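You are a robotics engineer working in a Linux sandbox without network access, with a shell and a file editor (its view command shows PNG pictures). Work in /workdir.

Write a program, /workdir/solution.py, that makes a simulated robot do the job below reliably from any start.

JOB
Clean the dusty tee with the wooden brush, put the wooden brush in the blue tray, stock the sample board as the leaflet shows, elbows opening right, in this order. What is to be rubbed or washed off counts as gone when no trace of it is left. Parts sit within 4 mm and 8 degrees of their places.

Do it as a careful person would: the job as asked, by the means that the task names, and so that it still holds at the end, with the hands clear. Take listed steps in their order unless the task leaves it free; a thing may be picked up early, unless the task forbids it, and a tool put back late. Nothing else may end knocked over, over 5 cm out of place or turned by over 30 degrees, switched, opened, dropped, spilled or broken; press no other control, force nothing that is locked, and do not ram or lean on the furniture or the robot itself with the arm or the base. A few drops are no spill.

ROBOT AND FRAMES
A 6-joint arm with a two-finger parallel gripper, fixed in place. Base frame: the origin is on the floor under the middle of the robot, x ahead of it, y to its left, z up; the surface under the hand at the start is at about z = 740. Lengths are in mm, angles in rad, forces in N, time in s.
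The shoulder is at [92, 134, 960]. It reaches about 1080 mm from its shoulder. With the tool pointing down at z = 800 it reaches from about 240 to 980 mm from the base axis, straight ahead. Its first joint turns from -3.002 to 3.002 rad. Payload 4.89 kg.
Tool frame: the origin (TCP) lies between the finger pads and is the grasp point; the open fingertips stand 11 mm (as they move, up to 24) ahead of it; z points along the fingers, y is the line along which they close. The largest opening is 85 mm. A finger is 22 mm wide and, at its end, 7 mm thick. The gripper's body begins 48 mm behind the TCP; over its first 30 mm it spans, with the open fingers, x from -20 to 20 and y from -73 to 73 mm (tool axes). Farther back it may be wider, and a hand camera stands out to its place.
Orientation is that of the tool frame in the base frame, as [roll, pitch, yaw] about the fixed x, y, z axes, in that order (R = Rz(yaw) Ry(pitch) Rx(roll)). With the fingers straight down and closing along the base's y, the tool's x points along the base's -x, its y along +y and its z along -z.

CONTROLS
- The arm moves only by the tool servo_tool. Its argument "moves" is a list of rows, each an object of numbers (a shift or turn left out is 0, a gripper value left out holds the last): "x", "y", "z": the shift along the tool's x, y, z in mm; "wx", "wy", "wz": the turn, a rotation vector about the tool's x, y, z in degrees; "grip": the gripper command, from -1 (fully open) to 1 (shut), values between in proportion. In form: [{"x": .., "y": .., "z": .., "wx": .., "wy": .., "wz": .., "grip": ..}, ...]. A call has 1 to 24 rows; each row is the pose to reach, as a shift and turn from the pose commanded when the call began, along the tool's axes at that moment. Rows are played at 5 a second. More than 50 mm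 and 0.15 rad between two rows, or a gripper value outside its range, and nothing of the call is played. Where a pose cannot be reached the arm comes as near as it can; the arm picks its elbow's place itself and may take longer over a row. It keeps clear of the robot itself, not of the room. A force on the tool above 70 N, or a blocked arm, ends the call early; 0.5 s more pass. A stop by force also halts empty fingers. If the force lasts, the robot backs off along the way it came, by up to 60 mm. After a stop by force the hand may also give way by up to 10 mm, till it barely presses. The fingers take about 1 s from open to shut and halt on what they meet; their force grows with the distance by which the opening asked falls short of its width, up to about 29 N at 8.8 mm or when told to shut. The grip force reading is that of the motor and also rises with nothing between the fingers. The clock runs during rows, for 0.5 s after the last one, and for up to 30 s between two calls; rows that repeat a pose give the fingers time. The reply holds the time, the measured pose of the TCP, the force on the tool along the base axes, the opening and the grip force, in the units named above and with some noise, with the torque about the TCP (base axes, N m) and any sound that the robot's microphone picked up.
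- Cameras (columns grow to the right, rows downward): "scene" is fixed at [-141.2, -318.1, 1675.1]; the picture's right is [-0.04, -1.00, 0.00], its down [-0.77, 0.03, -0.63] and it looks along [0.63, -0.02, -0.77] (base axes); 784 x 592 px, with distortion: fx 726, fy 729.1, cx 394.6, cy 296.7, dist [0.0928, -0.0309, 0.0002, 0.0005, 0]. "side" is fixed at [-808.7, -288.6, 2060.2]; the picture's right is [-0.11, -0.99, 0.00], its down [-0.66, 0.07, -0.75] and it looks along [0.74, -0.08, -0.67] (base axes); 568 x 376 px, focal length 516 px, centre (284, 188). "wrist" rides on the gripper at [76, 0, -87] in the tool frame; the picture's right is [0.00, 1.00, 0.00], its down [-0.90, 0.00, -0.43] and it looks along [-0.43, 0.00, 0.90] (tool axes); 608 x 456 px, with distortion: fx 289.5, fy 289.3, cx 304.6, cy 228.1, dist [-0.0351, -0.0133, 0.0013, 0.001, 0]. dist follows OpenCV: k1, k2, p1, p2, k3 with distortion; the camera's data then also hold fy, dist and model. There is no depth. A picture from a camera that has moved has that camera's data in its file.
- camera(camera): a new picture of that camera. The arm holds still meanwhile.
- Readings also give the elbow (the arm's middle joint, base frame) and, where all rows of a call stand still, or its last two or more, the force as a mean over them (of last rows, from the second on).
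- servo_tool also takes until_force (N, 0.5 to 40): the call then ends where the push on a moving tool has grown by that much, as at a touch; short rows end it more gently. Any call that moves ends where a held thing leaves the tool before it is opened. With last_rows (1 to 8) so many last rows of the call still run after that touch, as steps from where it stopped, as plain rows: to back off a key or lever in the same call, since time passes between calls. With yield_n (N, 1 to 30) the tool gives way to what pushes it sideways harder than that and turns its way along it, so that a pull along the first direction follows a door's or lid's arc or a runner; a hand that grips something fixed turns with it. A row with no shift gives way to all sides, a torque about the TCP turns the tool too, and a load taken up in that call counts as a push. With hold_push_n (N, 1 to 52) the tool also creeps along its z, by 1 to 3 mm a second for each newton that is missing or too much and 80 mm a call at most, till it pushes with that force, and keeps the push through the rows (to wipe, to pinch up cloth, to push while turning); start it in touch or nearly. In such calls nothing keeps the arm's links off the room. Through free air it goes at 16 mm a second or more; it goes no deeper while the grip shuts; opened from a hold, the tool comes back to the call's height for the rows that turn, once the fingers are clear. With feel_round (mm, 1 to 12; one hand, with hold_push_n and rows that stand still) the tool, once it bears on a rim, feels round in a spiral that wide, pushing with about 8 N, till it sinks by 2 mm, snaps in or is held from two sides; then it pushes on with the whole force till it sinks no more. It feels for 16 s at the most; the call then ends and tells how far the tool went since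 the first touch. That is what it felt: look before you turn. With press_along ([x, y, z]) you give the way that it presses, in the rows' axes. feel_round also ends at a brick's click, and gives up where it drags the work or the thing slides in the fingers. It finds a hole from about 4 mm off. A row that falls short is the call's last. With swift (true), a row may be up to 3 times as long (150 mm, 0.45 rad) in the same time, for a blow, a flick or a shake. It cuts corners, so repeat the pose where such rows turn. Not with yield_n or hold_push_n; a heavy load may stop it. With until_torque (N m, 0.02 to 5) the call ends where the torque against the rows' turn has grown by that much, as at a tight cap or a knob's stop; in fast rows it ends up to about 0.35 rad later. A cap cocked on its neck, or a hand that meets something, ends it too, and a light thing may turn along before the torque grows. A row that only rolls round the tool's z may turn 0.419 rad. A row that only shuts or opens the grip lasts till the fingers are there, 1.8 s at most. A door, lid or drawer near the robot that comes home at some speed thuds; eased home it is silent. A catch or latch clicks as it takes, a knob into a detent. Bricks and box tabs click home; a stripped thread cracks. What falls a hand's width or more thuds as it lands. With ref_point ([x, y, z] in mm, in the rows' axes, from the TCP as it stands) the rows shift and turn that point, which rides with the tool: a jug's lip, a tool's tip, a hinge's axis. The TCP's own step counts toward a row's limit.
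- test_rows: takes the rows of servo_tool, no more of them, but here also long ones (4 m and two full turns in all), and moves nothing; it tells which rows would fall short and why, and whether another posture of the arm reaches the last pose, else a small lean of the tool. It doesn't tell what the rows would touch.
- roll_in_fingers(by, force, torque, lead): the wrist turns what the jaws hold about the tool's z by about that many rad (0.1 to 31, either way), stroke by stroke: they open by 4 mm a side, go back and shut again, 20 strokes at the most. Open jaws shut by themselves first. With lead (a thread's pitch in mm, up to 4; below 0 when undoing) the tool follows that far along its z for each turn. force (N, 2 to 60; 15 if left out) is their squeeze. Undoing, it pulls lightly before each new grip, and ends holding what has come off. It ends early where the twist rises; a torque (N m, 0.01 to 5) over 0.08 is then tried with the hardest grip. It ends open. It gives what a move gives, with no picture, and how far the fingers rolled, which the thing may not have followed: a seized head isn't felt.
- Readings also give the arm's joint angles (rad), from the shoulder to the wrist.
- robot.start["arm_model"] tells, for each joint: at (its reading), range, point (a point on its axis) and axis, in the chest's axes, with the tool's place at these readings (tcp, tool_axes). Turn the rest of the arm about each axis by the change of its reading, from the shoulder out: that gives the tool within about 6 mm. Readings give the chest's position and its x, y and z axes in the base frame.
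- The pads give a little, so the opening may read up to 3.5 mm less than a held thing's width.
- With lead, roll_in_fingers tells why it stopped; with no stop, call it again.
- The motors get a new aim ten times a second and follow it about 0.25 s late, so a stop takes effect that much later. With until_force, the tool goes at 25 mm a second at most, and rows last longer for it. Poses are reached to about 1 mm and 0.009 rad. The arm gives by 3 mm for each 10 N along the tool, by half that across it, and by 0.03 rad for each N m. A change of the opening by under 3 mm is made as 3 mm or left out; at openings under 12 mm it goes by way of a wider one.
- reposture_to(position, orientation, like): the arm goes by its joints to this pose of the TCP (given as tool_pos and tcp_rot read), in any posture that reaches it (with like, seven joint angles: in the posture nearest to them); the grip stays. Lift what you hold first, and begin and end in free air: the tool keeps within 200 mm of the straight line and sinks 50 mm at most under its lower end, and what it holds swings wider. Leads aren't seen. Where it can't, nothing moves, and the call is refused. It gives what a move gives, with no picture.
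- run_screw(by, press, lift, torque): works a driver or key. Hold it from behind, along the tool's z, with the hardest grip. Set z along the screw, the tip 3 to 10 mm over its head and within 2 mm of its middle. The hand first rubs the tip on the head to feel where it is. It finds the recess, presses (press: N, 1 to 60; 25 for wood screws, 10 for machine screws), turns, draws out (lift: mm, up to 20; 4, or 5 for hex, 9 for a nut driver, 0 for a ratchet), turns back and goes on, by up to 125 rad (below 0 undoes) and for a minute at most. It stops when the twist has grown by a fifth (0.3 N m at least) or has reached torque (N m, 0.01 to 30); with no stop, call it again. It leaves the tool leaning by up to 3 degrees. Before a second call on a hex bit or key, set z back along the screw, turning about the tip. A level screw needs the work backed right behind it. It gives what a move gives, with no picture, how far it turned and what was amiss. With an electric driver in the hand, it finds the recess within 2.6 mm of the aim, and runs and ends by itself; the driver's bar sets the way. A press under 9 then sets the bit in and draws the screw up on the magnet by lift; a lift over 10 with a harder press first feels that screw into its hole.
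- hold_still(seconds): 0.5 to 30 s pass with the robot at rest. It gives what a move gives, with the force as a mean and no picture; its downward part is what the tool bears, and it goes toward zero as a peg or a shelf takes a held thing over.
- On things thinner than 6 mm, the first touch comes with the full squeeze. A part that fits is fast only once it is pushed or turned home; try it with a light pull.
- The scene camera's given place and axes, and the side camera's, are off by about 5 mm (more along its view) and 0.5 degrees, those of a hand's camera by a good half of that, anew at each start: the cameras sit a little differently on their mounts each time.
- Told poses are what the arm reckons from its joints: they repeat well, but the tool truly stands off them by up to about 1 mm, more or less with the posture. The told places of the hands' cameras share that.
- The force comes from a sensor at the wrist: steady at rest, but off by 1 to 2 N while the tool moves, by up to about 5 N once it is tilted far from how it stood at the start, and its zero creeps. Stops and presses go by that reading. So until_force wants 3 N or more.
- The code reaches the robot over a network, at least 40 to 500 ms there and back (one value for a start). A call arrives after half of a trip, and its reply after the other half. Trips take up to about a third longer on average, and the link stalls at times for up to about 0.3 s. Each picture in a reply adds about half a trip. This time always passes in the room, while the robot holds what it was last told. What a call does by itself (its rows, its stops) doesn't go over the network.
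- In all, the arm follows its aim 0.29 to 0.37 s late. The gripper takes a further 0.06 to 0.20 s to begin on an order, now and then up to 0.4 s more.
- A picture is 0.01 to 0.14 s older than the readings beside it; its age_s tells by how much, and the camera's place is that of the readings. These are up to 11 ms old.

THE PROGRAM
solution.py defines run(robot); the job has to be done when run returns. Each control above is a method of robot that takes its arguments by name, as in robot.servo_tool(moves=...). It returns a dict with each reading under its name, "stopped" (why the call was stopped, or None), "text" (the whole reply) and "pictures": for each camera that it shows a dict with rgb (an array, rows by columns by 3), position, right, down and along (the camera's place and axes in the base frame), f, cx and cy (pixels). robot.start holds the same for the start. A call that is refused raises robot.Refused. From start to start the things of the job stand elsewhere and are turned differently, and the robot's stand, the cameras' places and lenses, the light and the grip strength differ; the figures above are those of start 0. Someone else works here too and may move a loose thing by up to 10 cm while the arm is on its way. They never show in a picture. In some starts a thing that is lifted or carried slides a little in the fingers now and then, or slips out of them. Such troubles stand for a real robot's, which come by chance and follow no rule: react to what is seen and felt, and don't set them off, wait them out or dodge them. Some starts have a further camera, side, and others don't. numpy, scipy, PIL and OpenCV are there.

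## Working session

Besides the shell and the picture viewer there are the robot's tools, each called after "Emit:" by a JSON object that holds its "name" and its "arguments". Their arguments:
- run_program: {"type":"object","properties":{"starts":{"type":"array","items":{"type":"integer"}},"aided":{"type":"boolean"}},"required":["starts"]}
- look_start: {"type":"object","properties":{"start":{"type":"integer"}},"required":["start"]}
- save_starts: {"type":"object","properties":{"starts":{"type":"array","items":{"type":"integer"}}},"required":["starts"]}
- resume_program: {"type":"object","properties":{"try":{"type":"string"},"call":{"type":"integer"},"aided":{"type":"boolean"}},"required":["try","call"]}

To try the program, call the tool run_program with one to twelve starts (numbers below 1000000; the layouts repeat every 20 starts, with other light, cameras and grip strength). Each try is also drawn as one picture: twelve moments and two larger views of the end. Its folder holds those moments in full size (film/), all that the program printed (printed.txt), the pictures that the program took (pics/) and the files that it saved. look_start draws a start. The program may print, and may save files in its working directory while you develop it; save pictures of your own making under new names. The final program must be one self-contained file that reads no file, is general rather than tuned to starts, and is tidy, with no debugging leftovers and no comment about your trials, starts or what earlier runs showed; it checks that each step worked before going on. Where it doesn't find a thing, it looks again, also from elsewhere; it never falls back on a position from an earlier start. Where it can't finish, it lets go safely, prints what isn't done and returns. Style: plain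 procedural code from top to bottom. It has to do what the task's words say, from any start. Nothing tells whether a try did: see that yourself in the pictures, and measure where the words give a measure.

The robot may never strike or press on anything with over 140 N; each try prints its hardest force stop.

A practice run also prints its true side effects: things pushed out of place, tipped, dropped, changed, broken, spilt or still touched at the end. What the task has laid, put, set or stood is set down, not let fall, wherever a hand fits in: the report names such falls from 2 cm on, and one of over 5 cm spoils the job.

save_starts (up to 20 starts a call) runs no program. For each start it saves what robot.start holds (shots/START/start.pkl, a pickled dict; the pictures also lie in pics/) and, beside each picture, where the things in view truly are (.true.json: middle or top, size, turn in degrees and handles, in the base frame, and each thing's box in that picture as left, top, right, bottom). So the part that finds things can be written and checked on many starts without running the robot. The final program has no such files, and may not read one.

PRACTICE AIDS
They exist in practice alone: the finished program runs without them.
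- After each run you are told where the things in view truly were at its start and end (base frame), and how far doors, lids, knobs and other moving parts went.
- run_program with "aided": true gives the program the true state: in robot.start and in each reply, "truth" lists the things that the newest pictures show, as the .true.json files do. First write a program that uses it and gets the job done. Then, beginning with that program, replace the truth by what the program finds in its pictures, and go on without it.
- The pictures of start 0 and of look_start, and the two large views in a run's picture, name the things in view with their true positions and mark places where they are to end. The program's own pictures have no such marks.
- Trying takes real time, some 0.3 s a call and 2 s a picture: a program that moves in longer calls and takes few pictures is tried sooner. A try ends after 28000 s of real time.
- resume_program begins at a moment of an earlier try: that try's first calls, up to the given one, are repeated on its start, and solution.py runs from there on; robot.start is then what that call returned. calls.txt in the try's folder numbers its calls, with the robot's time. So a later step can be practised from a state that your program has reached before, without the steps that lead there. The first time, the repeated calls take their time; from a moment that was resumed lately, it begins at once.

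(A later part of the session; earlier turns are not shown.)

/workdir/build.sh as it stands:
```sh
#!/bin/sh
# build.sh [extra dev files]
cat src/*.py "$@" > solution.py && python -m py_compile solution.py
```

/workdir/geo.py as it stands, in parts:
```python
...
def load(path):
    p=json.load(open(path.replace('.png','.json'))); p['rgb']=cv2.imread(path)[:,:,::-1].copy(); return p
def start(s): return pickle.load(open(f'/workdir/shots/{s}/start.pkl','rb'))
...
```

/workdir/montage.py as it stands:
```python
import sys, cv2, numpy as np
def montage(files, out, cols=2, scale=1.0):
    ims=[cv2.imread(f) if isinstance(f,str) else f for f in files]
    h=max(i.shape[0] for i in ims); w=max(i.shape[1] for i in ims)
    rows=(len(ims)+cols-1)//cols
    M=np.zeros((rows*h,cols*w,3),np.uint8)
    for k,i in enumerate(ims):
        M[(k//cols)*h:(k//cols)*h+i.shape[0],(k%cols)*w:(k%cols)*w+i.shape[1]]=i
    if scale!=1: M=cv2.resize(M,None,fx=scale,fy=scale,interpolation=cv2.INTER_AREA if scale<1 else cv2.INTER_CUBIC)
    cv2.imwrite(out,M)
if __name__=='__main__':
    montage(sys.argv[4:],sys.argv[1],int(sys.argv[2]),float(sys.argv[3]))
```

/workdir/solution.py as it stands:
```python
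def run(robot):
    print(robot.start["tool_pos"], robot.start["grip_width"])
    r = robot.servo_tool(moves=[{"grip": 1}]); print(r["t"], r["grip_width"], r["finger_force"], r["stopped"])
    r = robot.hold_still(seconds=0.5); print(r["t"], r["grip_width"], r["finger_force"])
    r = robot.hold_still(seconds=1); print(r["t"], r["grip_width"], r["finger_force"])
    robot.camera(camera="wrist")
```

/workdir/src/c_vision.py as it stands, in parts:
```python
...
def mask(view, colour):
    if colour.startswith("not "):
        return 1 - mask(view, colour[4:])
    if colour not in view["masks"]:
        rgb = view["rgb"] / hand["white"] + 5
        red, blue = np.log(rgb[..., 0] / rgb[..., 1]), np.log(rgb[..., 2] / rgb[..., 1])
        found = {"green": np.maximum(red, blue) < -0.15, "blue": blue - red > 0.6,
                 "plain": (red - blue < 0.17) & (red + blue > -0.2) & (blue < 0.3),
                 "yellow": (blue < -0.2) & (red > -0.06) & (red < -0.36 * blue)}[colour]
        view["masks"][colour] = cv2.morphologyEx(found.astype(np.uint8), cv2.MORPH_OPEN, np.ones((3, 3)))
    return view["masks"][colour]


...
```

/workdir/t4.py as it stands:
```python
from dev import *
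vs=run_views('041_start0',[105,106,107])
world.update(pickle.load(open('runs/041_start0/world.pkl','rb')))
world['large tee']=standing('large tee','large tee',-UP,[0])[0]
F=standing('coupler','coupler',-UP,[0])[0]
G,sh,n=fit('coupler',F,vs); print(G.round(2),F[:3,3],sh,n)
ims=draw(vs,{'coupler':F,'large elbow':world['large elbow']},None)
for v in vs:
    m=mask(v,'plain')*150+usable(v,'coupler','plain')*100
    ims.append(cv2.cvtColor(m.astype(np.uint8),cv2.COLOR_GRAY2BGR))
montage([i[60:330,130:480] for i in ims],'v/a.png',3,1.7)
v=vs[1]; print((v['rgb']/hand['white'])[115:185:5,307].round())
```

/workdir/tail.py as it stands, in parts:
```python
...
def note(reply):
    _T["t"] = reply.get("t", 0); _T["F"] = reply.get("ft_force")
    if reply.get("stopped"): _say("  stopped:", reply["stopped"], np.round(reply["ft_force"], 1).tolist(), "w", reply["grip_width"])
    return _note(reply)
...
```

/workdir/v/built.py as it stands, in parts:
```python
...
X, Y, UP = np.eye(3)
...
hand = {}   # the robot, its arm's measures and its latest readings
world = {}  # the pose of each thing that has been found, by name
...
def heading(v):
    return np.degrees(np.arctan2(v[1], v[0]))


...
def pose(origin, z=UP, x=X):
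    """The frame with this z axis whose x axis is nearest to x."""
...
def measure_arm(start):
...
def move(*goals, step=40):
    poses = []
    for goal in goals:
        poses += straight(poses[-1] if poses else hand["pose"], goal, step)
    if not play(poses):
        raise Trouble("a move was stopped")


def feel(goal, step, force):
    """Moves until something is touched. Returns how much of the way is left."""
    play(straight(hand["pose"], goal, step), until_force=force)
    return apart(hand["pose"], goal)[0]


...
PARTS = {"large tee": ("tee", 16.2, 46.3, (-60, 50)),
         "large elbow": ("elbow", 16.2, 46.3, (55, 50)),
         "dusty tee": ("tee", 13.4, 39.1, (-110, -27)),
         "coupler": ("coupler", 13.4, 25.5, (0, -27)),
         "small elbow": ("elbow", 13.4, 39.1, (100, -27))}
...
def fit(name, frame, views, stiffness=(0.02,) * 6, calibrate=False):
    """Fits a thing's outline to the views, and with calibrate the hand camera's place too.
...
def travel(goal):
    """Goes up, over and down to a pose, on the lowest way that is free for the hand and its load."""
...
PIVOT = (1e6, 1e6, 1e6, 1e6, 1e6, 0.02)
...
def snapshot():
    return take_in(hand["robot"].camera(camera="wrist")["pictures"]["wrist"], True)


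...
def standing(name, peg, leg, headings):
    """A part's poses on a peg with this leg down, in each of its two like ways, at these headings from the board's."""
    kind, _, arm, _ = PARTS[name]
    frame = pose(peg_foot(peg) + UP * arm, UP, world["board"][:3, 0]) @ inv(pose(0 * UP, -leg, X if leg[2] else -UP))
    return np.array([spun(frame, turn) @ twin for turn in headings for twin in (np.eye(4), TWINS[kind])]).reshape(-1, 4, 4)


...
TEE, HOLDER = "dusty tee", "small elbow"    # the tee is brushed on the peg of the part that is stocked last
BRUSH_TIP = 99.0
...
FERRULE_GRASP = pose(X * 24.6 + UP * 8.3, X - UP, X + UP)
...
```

```bash
cd /workdir && for s in 1 2 3; do echo == $s; grep -E "stopped|brush_socket|slide_on|locate -> (dusty|large|coup|small|tray)" runs/041_start$s/log.txt | sed -e 's/stopped: stopped in//; s/the force on the tool changed by as much as was asked; the commanded pose now lies on the row.s line, as far along as the tool got/touch/; s/array//' | cut -c1-120 | head -48; done; sed -n 4,16p runs/041_start3/log.txt | cut -c1-130
```

```text
== 1
[118 c65 p23]    row 19: touch [0.1, -0.1, 0.1] w 18.4
[138 c80 p29] locate -> dusty tee [521.6, -373.2, 753.4] x63/0.00 zz-0.00
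[164 c90 p30] slide_on -> off [ 0.3 -0.2  0.6] w 26.5
[177 c99 p33] locate -> dusty tee [609.2, -467.1, 791.1] x-152/-1.00 zz0.00
[241 c129 p40] brush_socket -> True (([-0., -0., -1.]), 4.5) w 40.1
[278 c145 p42] brush_socket -> True (([-0., -0., -1.]), -4.5) w 40.1
[291 c149 p42]    row 19: touch [-0.8, 2.3, 1.3] w 40.1
[306 c158 p45] locate -> dusty tee [609.2, -467.1, 791.1] x40/-1.00 zz-0.00
[329 c167 p46] slide_on -> off [-0.4 -0.2  0.9] w 26.9
[342 c176 p49] locate -> dusty tee [609.2, -467.1, 791.1] x-90/0.00 zz1.00
[484 c229 p60] brush_socket -> True (([1., 0., 0.]), 4.5) w 40.1
[521 c245 p62] brush_socket -> True (([1., 0., 0.]), -4.5) w 40.1
[538 c252 p63]    row 6: touch [-0.2, 1.0, 0.4] w 40.1
[541 c255 p64] brush_socket -> False (([-1., -0., -0.]), 4.5) w 40.1
[551 c261 p65]    row 7: touch [-0.8, 0.6, -0.2] w 40.1
[554 c264 p66] brush_socket -> False (([-1., -0., -0.]), -4.5) w 40.1
[591 c280 p68] brush_socket -> True (([-1., -0., -0.]), 3) w 40.1
[628 c296 p70] brush_socket -> True (([-1., -0., -0.]), -3) w 40.1
[644 c300 p70]    row 19: touch [-0.8, 2.0, 0.9] w 40.1
[657 c309 p73] locate -> tray [356.8, -642.6, 740.0] x151/-0.00 zz1.00
[913 c450 p113]    row 20: touch [-0.6, 0.8, 0.8] w 13.3
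[935 c465 p119] locate -> large tee [872.8, -116.2, 756.2] x157/-0.00 zz-0.00
[960 c474 p120] slide_on -> off [-0.1  0.1  0.2] w 31.6
[972 c483 p123] locate -> large tee [776.8, -408.4, 798.3] x-135/-0.00 zz1.00
[979 c489 p126] locate -> large elbow [573.8, -248.7, 756.2] x-30/-0.00 zz-0.00
[1005 c498 p127] slide_on -> off [-0.2 -0.1 -0.8] w 31.6
[1020 c507 p130] locate -> large elbow [695.5, -489.7, 798.3] x-87/0.00 zz1.00
[1034 c514 p131]    row 4: touch [0.0, 0.0, 0.5] w 32.0
[1048 c523 p134] locate -> large elbow [695.5, -489.7, 798.3] x-135/0.00 zz1.00
[1057 c529 p137] locate -> dusty tee [609.2, -467.1, 791.1] x-86/0.00 zz1.00
[1079 c538 p138] slide_on -> off [-0.5  0.   0.7] w 26.9
[1092 c547 p141] locate -> dusty tee [757.7, -318.6, 791.1] x45/0.00 zz1.00
[1100 c553 p144] locate -> coupler [649.8, -189.2, 753.4] x66/0.00 zz-0.00
[1120 c562 p145]    row 8: touch [0.2, -0.2, -0.8] w 26.9
[1127 c563 p145]    row 3: it sank and bears again, or is held from two sides; the commanded pose is now the measured on
[1127 c563 p145] slide_on -> off [-0.8 -0.2  0.1] w 26.9
== 2
[87 c37 p15]    row 18: touch [0.5, 0.4, -0.2] w 16.7
[112 c52 p21] locate -> dusty tee [493.3, -294.7, 753.4] x-135/-0.00 zz-0.00
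[143 c62 p22] slide_on -> off [0.3 0.1 0.7] w 26.5
[159 c71 p25] locate -> dusty tee [607.8, -326.1, 791.1] x116/1.00 zz-0.00
[242 c102 p32] brush_socket -> True (([-0., -0., -1.]), 4.5) w 40.1
[285 c118 p34] brush_socket -> True (([-0., -0., -1.]), -4.5) w 40.1
[302 c122 p34]    row 19: touch [-0.6, -0.2, 1.9] w 40.1
[323 c132 p37] locate -> dusty tee [607.8, -326.1, 791.1] x83/1.00 zz-0.00
[348 c141 p38]    row 8: touch [0.4, -0.7, 0.5] w 26.9
[352 c142 p38]    row 3: it sank and bears again, or is held from two sides; the commanded pose is now the measured one 
[352 c142 p38] slide_on -> off [ 0.9  0.3 -0.3] w 26.9
[369 c151 p41] locate -> dusty tee [607.8, -326.1, 791.1] x90/-0.00 zz1.00
[511 c196 p51]    row 4: touch [0.3, 1.1, 0.3] w 40.1
[515 c199 p52] brush_socket -> False (([1., 0., 0.]), 4.5) w 40.1
[527 c205 p53]    row 7: touch [0.6, 1.7, 0.5] w 40.1
[532 c208 p54] brush_socket -> False (([1., 0., 0.]), -4.5) w 40.1
[543 c214 p55]    row 5: touch [0.1, 1.5, 0.1] w 40.1
[547 c217 p56] brush_socket -> False (([1., 0., 0.]), 3) w 40.1
[554 c221 p57]    row 6: touch [0.1, -0.4, -0.2] w 40.1
[556 c222 p57] brush_socket -> False (([1., 0., 0.]), -3) w 40.1
[567 c228 p58]    row 4: touch [0.1, 0.6, 0.5] w 40.1
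[571 c231 p59] brush_socket -> False (([1., 0., 0.]), 5.5) w 40.1
[621 c248 p61] brush_socket -> True (([-1., -0., -0.]), 4.5) w 40.1
[633 c254 p62]    row 8: touch [-0.9, -1.6, 0.1] w 40.1
[638 c257 p63] brush_socket -> False (([-1., -0., -0.]), -4.5) w 40.1
[681 c273 p65] brush_socket -> True (([-1., -0., -0.]), 3) w 40.1
[696 c277 p65]    row 19: touch [0.2, -0.5, 2.3] w 40.1
[716 c287 p68] locate -> tray [396.9, -562.0, 740.0] x137/-0.00 zz1.00
[965 c400 p102] locate -> large tee [879.9, -163.5, 756.2] x149/0.00 zz-0.00
[994 c410 p103] slide_on -> off [ 0.3  0.5 -0.5] w 31.6
[1010 c419 p106] locate -> large tee [775.4, -267.4, 798.3] x-135/-0.00 zz1.00
[1021 c425 p109] locate -> large elbow [546.3, -202.6, 756.2] x-40/0.00 zz-0.00
[1049 c434 p110] slide_on -> off [ 1.1 -0.3  0.9] w 31.6
[1066 c443 p113] locate -> large elbow [693.6, -349.2, 801.5] x35/-1.00 zz0.03
[1084 c450 p114]    row 4: touch [0.2, 0.2, 0.2] w 32.0
[1100 c459 p117] locate -> large elbow [694.0, -348.7, 798.3] x-156/-1.00 zz-0.00
[1110 c465 p120] locate -> dusty tee [607.8, -326.1, 791.1] x85/-0.00 zz1.00
[1137 c474 p121] slide_on -> off [1.  0.  0.3] w 26.9
[1153 c483 p124] locate -> dusty tee [756.3, -177.6, 791.1] x-135/0.00 zz1.00
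[1164 c489 p127] locate -> coupler [636.7, -81.5, 753.4] x23/0.00 zz-0.00
[1188 c498 p128]    row 7: touch [0.4, 0.2, 2.2] w 26.9
[1198 c499 p128]    row 3: it sank and bears again, or is held from two sides; the commanded pose is now the measured on
[1198 c499 p128] slide_on -> off [ 1.5  0.9 -0.4] w 26.9
== 3
[63 c33 p15]    row 19: touch [-0.3, 0.2, 1.5] w 53.1
[84 c46 p19]    row 19: touch [0.5, 0.1, 0.5] w 53.1
[117 c63 p23]    row 20: touch [-0.5, 0.2, 1.8] w 40.3
[137 c78 p29] locate -> dusty tee [529.0, -315.2, 753.4] x-90/0.00 zz-0.00
[163 c88 p30] slide_on -> off [-0.1 -0.  -0.4] w 26.4
[176 c97 p33] locate -> dusty tee [607.7, -396.7, 791.1] x115/1.00 zz-0.00
[238 c126 p40] brush_socket -> True (([-0., -0., -1.]), 4.5) w 40.0
[248 c132 p41]    row 10: touch [-0.9, -0.4, -0.1] w 40.0
[275 c142 p42] brush_socket -> True (([-0., -0., -1.]), -4.5) w 40.0
[285 c145 p42]    row 19: touch [1.7, 0.2, -0.4] w 40.0
[299 c154 p45] locate -> dusty tee [607.7, -396.7, 791.1] x-36/1.00 zz-0.00
[323 c163 p46] slide_on -> off [0.7 0.3 0.2] w 27.2
[336 c172 p49] locate -> dusty tee [607.7, -396.7, 791.1] x90/-0.00 zz1.00
[453 c214 p59]    row 10: touch [-1.3, 1.2, 1.2] w 40.0
[480 c224 p60] brush_socket -> True (([1., 0., 0.]), 4.5) w 40.0
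[490 c230 p61]    row 7: touch [-1.0, 1.6, 1.1] w 40.0
[493 c233 p62] brush_socket -> False (([1., 0., 0.]), -4.5) w 40.0
[504 c239 p63]    row 8: touch [-1.2, 1.4, 1.3] w 40.0
[507 c242 p64] brush_socket -> False (([1., 0., 0.]), 3) w 40.0
[545 c258 p66] brush_socket -> True (([1., 0., 0.]), -3) w 40.0
[562 c265 p67]    row 6: touch [1.2, -1.6, 0.0] w 40.0
[565 c268 p68] brush_socket -> False (([-1., -0., -0.]), 4.5) w 40.0
[576 c274 p69]    row 7: touch [1.4, -2.0, -0.2] w 40.0
[579 c277 p70] brush_socket -> False (([-1., -0., -0.]), -4.5) w 40.0
[617 c293 p72] brush_socket -> True (([-1., -0., -0.]), 3) w 40.0
[655 c309 p74] brush_socket -> True (([-1., -0., -0.]), -3) w 40.0
[664 c312 p74]    row 19: touch [1.5, 0.0, -0.8] w 40.0
[676 c321 p77] locate -> tray [353.3, -529.1, 740.0] x144/0.00 zz1.00
[911 c447 p113]    row 18: touch [0.0, -0.2, 0.0] w 13.1
[933 c462 p119] locate -> large tee [877.1, -180.2, 756.2] x128/0.00 zz-0.00
[959 c471 p120] slide_on -> off [-0.5 -0.2 -0.1] w 31.7
[972 c480 p123] locate -> large tee [775.4, -338.3, 798.3] x-134/-0.00 zz1.00
[980 c486 p126] locate -> large elbow [576.7, -219.4, 756.2] x157/0.00 zz-0.00
[1008 c496 p127] slide_on -> off [ 0.1 -0.7 -0.1] w 31.7
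[1022 c505 p130] locate -> large elbow [694.0, -419.5, 798.3] x-16/0.00 zz1.00
[1038 c512 p131]    row 3: touch [0.7, -0.9, 0.2] w 32.0
[1053 c521 p134] locate -> large elbow [694.0, -419.5, 798.3] x-134/0.00 zz1.00
[1061 c527 p137] locate -> dusty tee [607.7, -396.7, 791.1] x92/-0.00 zz1.00
[1084 c536 p138] slide_on -> off [ 0.4 -0.3  0.4] w 26.9
[1098 c545 p141] locate -> dusty tee [756.5, -248.4, 791.1] x-134/-0.00 zz1.00
[1106 c551 p144] locate -> coupler [652.7, -135.0, 753.4] x26/0.00 zz0.00
[1129 c560 p145] slide_on -> off [ 0.1  0.1 -0.2] w 26.9
[54 c29 p14] locate -> brush [333.8, -428.1, 762.4] x95/-0.16 zz0.99
[54 c29 p14] pick brush tilt 10 w 40
[63 c33 p15]   stopped: stopped in row 19: the force on the tool changed by as much as was asked; the commanded pose now lies on t
[63 c33 p15] feel -> left 5.1 F [-0.3, 0.2, 1.5]
[63 c33 p15] TROUBLE in pick the fingers met something beside the brush
[63 c33 p15] let_go 
[74 c42 p18] locate -> brush [333.8, -427.8, 761.8] x96/-0.16 zz0.99
[74 c42 p18] pick brush tilt 11 w 40
[84 c46 p19]   stopped: stopped in row 19: the force on the tool changed by as much as was asked; the commanded pose now lies on t
[84 c46 p19] feel -> left 7.5 F [0.5, 0.1, 0.5]
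[84 c46 p19] TROUBLE in pick the fingers met something beside the brush
[84 c46 p19] let_go 
[95 c55 p22] locate -> brush [333.6, -428.0, 762.2] x96/-0.17 zz0.98
```

```bash
cd /workdir && python - <<'EOF'
import glob,cv2
from montage import montage
fs=sorted(glob.glob('runs/041_start2/pics/*wrist.png'))
montage([cv2.imread(fs[i])[20:330,120:490] for i in (46,47,48,49,50,51,52,53,54,55,56,57,58,59,60,61,62,63,64,65)],'v/a.png',5,1)
EOF
```

```text
(no output)
```

View /workdir/v/a.png

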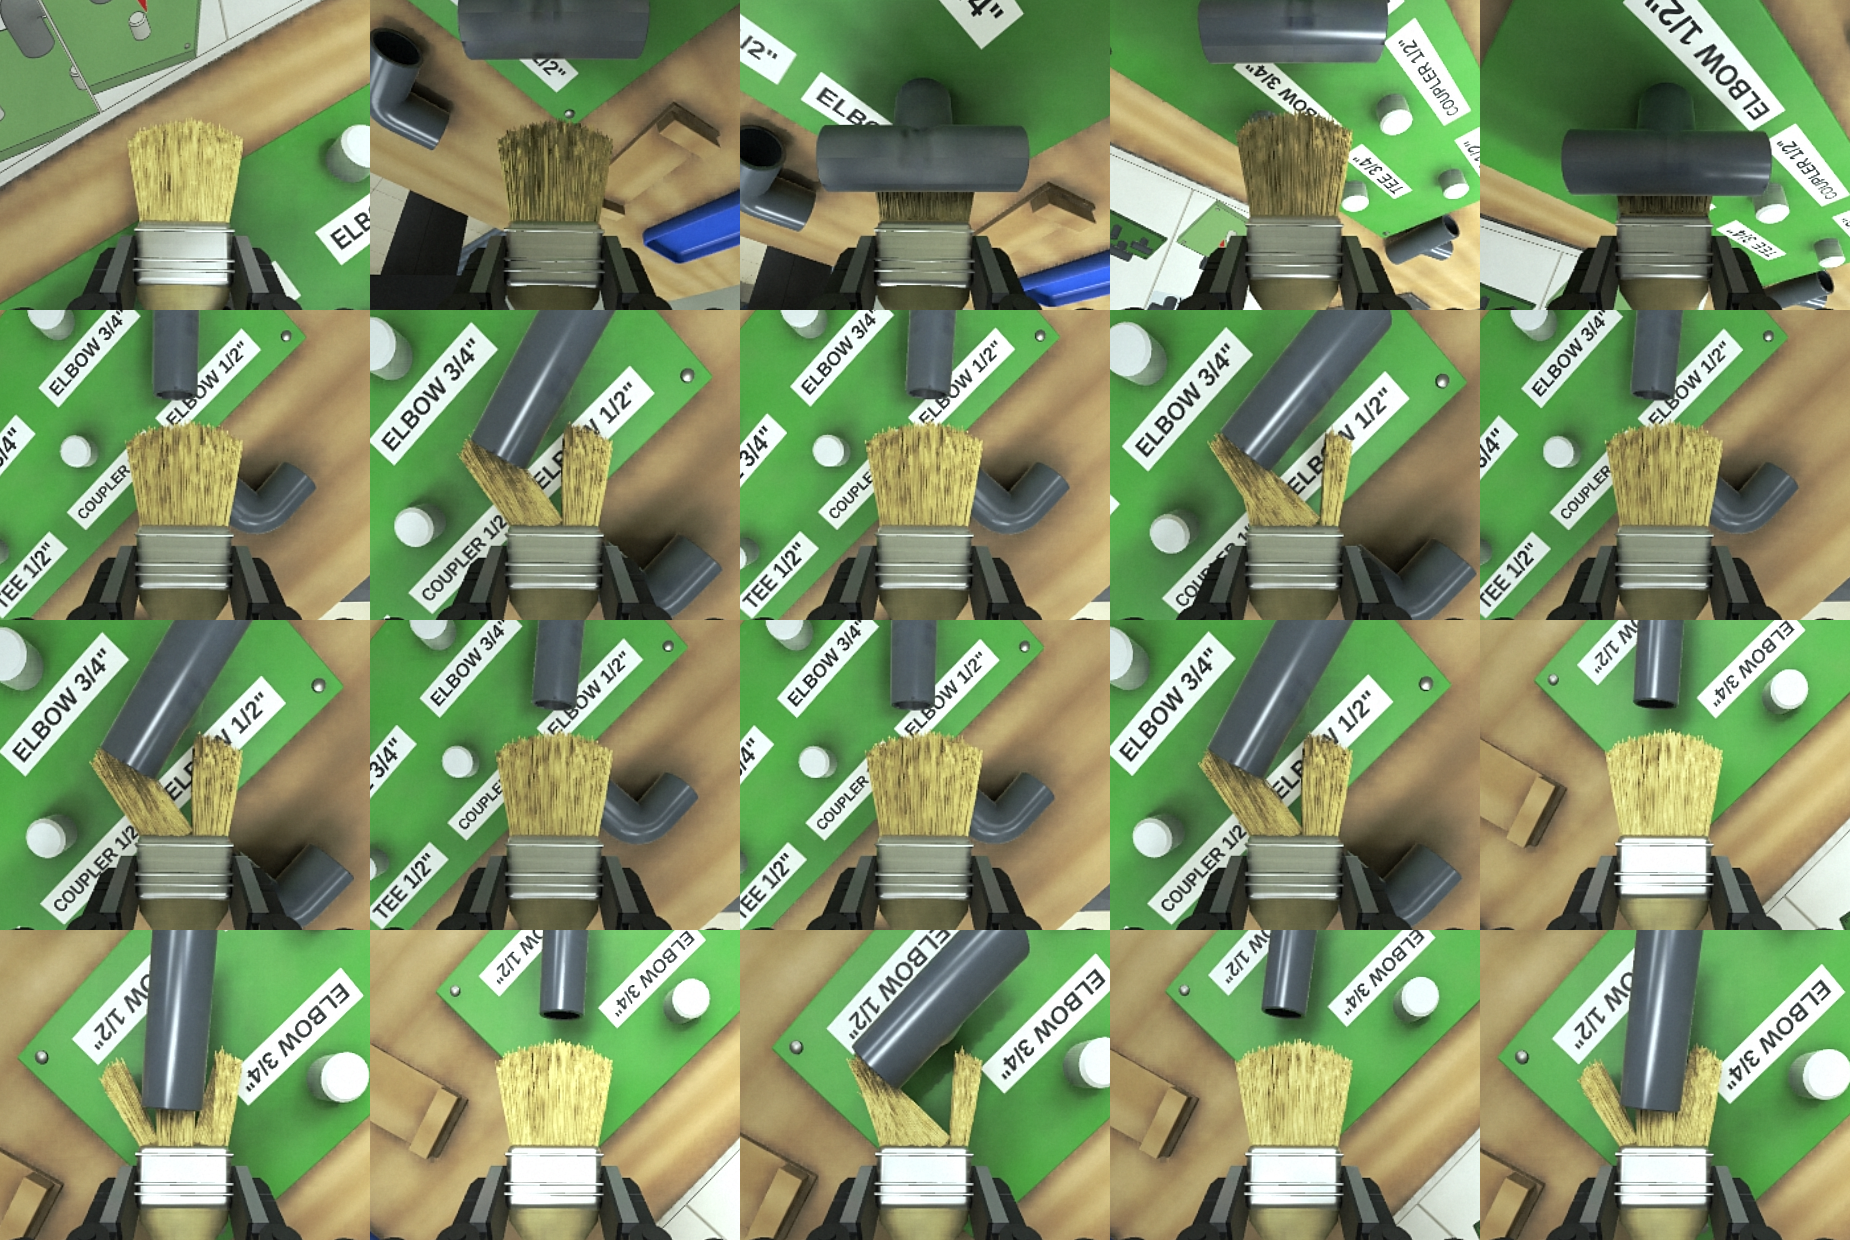

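```bash
cd /workdir
grep -E "brush_side|survey" runs/041_start2/log.txt | cut -c1-150
cat > mkres.py <<'EOF'
import sys,pickle,base64,glob,zlib
# mkres.py run expfile : builds solution.py = src + state of that run + experiment
from dev import *
run_,exp=sys.argv[1:3]
s=int(run_.split('start')[1])
if glob.glob(f'runs/{run_}/states.pkl'):
    S=pickle.load(open(f'runs/{run_}/states.pkl','rb')); w,h=S[int(sys.argv[3])]
else:
    W=pickle.load(open('v/worlds.pkl','rb'))[s]; st=start(s); note(st); measure_arm(st)
    hand.update({'camera error':W[1],'white':W[2],'load':None,'eye':np.array([76.,0,-87])}); h=dict(hand)
    w=dict(W[0]); w['board']=pickle.load(open(f'runs/{run_}/world.pkl','rb'))['board']; h['table']=np.array([f[:3,3] for f in w.values()])
blob=base64.b64encode(zlib.compress(pickle.dumps((w,h))))
tail=open('tail.py').read()
pre=f'''
import pickle as _p, base64 as _b, zlib as _z
def restore(robot):
    w,h=_p.loads(_z.decompress(_b.b64decode({blob!r}))); world.update(w); hand.update(h); hand["robot"]=robot; note(robot.start)
'''
open('solution.py','w').write(src+pre+open(exp).read()+tail)
EOF
cat > e1.py <<'EOF'
def at(tee, leg, depth, drop, aside, lean):
    axis = tee[:3, :3] @ leg; c, s = np.cos(np.radians(lean)), np.sin(np.radians(lean))
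    along = -axis * c - UP * s
    tip = tee[:3, 3] + axis * (PARTS[TEE][2] - depth) - UP * drop + np.cross(UP, axis) * aside
    return pose(tip - along * BRUSH_TIP, UP * c - axis * s, along) @ FERRULE_GRASP
def measure():
    v = snapshot(); world[TEE] = fit(TEE, world[TEE], [v], PIVOT)[0]; return heading(world[TEE][:3, 0])
def run(robot):
    restore(robot)
    world[TEE] = standing(TEE, HOLDER, -UP, [225])[0]; world.pop("brush")
    hand["load"] = {"name": "brush", "grasp": FERRULE_GRASP, "width": 40.1}
    travel(at(world[TEE], X, -30, -30, 0, 30))
    for lean in (30, 40):
      for drop in (-4, 0, 4):
        line = f"lean {lean} drop {drop}:"
        for aside in (-5, -2.5, 0, 2.5, 5):
            move(at(world[TEE], X, -25, -10, aside, lean), step=20); a = measure(); tee = world[TEE].copy()
            move(at(tee, X, -8, drop, aside, lean), step=15)
            left = feel(at(tee, X, 12, drop, aside, lean), 1.6, 3)
            b = measure(); world[TEE] = tee
            line += f" [{a:.0f} {left:.0f} {b - a:+.0f}]"
            move(at(tee, X, -14, drop, aside, lean), step=10)
        print(line)
EOF
python mkres.py 041_start2 e1.py
```

```text
[49 c23 p11] survey -> board [697.6, -274.5, 752.0] x-135/-0.00 zz1.00; leaflet [772.1, -431.1, 740.0] x-131/-0.00 zz0.89; tray [396.4, -562.3, 740.0]
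[450 c178 p48] brush_side -> None (1,) w 40.1
[496 c190 p50] brush_side -> None (-1,) w 40.1
```

Emit:
{"name": "resume_program", "arguments": {"try": "041_start2", "call": 190}}

```text
start 2: the program ran to its end; ended at 785 s after 181 calls; force stops 0; side effects: sample brush is still touched; picture: runs/043_start2/film.png
truly, at the start (base frame, mm): wooden brush middle [513.0, -447.0, 763.0], turned -52.0 degrees; dusty tee middle [485.0, -286.0, 753.0], turned 45.0 degrees; sample tray top [398.0, -562.0, 744.0], turned -133.0 degrees; large sample tee middle [889.0, -151.0, 756.0], turned -31.0 degrees; large sample elbow middle [549.0, -225.0, 756.0], turned -130.0 degrees; small sample coupler middle [637.0, -82.0, 753.0], turned -66.0 degrees; small sample elbow middle [715.0, -11.0, 753.0], turned -179.0 degrees
truly, at the end (base frame, mm): wooden brush middle [569.0, -203.0, 844.0], turned -75.0 degrees; dusty tee middle [609.0, -326.0, 779.0], turned -75.0 degrees; sample tray top [398.0, -562.0, 744.0], turned -133.0 degrees; large sample tee middle [889.0, -151.0, 756.0], turned -31.0 degrees; large sample elbow middle [549.0, -225.0, 756.0], turned -130.0 degrees; small sample coupler middle [637.0, -82.0, 753.0], turned -66.0 degrees; small sample elbow middle [715.0, -11.0, 753.0], turned -179.0 degrees; brush rest middle [459.0, -406.0, 750.0], turned -30.0 degrees; sample board leaflet middle [847.0, -489.0, 873.0], turned -131.0 degrees; blue tray middle [398.0, -562.0, 750.0], turned -133.0 degrees
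lean 30 drop -4: [91 1 +1] [93 16 -1] [93 16 +0] [93 1 +21] [98 1 +1]
lean 30 drop 0: [99 1 -24] [95 1 -23] [92 1 +24] [95 1 +25] [101 1 -20]
lean 30 drop 4: [100 1 -28] [94 1 -27] [92 1 +26] [95 1 -1] [94 0 -20]
lean 40 drop -4: [91 0 -3] [93 1 -2] [95 1 -1] [92 1 -1] [91 1 +1]
lean 40 drop 0: [93 1 -3] [97 1 +0] [102 1 +0] [103 1 -1] [101 0 +2]
lean 40 drop 4: [104 1 -1] [106 1 -1] [108 1 -2] [105 0 -1] [106 1 -1]
end t 785 calls 181 pics 60 real 166
```

```bash
cd /workdir && python - <<'EOF'
import glob,cv2
from montage import montage
fs=sorted(glob.glob('runs/043_start2/pics/*wrist.png')); print(len(fs), fs[:3])
fs=fs[-60:]
montage([cv2.imread(fs[i])[90:260,215:395] for i in list(range(1,10,2))+list(range(31,60,2))],'v/a.png',5,1.8)
EOF
```

```text
60 ['runs/043_start2/pics/235_wrist.png', 'runs/043_start2/pics/238_wrist.png', 'runs/043_start2/pics/241_wrist.png']
```

View /workdir/v/a.png

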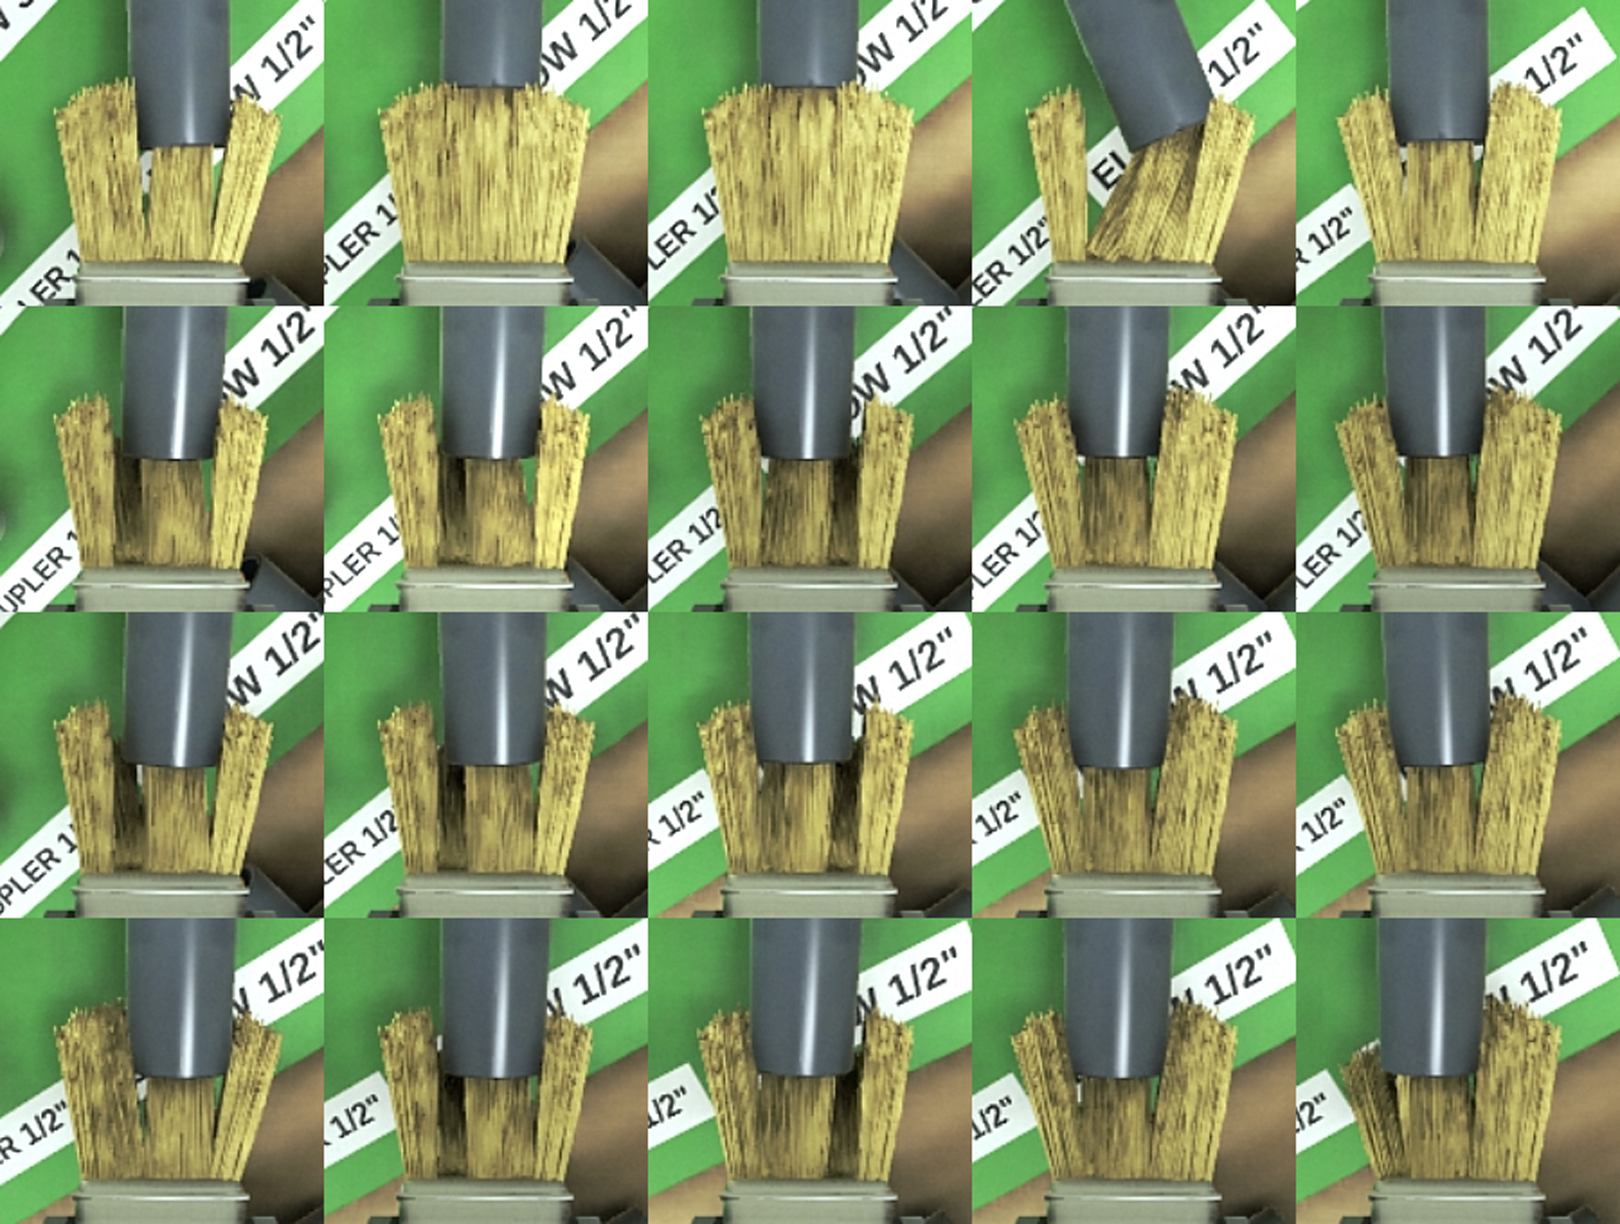

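```bash
cd /workdir
cp v/worlds.pkl v/worlds0.pkl
sed -i 's/(red + blue > -0.2)/(red + blue > -0.6)/' src/c_vision.py && python t4.py | head -5 && (python t1.py 0 1 2 3 4 5 6 7 8 9 > v/p1.txt & python t1.py 10 11 12 13 14 15 16 17 18 19 > v/p2.txt; wait; cat v/p1.txt v/p2.txt); cp v/worlds0.pkl v/worlds.pkl
```

```text
[[-7.5000e-01  6.6000e-01  2.0000e-02  6.0801e+02]
 [-6.6000e-01 -7.5000e-01 -2.0000e-02 -3.9707e+02]
 [ 0.0000e+00 -3.0000e-02  1.0000e+00  7.7963e+02]
 [ 0.0000e+00  0.0000e+00  0.0000e+00  1.0000e+00]] [ 607.84904818 -397.1735571   777.4997592 ] 0.6363636363636364 198
[[60. 94. 55.]
0 leaf [-2. 97.] -0|tray 1.6|brush 1 16/21| 0.4 1.8 1.0 0.7 1.4 9
1 leaf [10. 93.] 1|tray 0.5|brush 1 2/1| 4.2* 0.8 1.1 1.4 1.3 8
2 leaf [-6. 97.] -0|tray 2.0|brush 1 12/11| 2.1 1.6 1.2 0.8 0.5 9
3 leaf [ 2. 95.] 0|tray 1.0|brush 3 10/10| 0.8 2.0* 1.3 0.6 0.6 9
4 leaf [-3. 91.] -0|tray 0.9|brush 1 10/7| 1.7 1.3 1.3 1.1 1.1 8
5 leaf [ 2. 89.] 0|tray 0.9|brush 1 24/31| 1.2 0.6 0.9 0.8 1.6 8
6 leaf [ -2. 100.] -0|tray 1.9|brush 1 10/9| 1.9 1.7 2.3 1.7 1.4 8
7 leaf [ 3. 95.] 0|tray 0.9|brush 2 7/6| 0.7 1.5 1.4 0.8 1.3 8
8 leaf [ -5. 103.] 0|tray 0.2|brush 1 6/8| 0.2 1.2 0.8 0.7 0.9 8
10 leaf [-0. 97.] -0|tray 0.2|brush 2 12/11| 0.7 1.6 1.5 1.2 1.8 8
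11 leaf [ 5. 89.] -0|tray 0.8|brush 1 12/7| 1.8 1.1 0.5 0.7 0.8 8
12 leaf [ 2. 92.] 0|tray 2.3|brush 1 1/0| 1.0 0.9 0.9 1.3 1.0 8Traceback (most recent call last):
  File "/workdir/t1.py", line 8, in <module>
    world['board']=fit('board',G,vs[:6],LEVEL)[0]; balance_colours(vs[:6]); find_leaflet(vs[:6])
                                                                            ~~~~~~~~~~~~^^^^^^^^
  File "built", line 659, in find_leaflet
  File "built", line 549, in look_around
  File "built", line 527, in look
  File "built", line 125, in outward
KeyError: 'shoulder'
Traceback (most recent call last):
  File "/workdir/t1.py", line 8, in <module>
    world['board']=fit('board',G,vs[:6],LEVEL)[0]; balance_colours(vs[:6]); find_leaflet(vs[:6])
                                                                            ~~~~~~~~~~~~^^^^^^^^
  File "built", line 659, in find_leaflet
  File "built", line 549, in look_around
  File "built", line 527, in look
  File "built", line 125, in outward
KeyError: 'shoulder'
```

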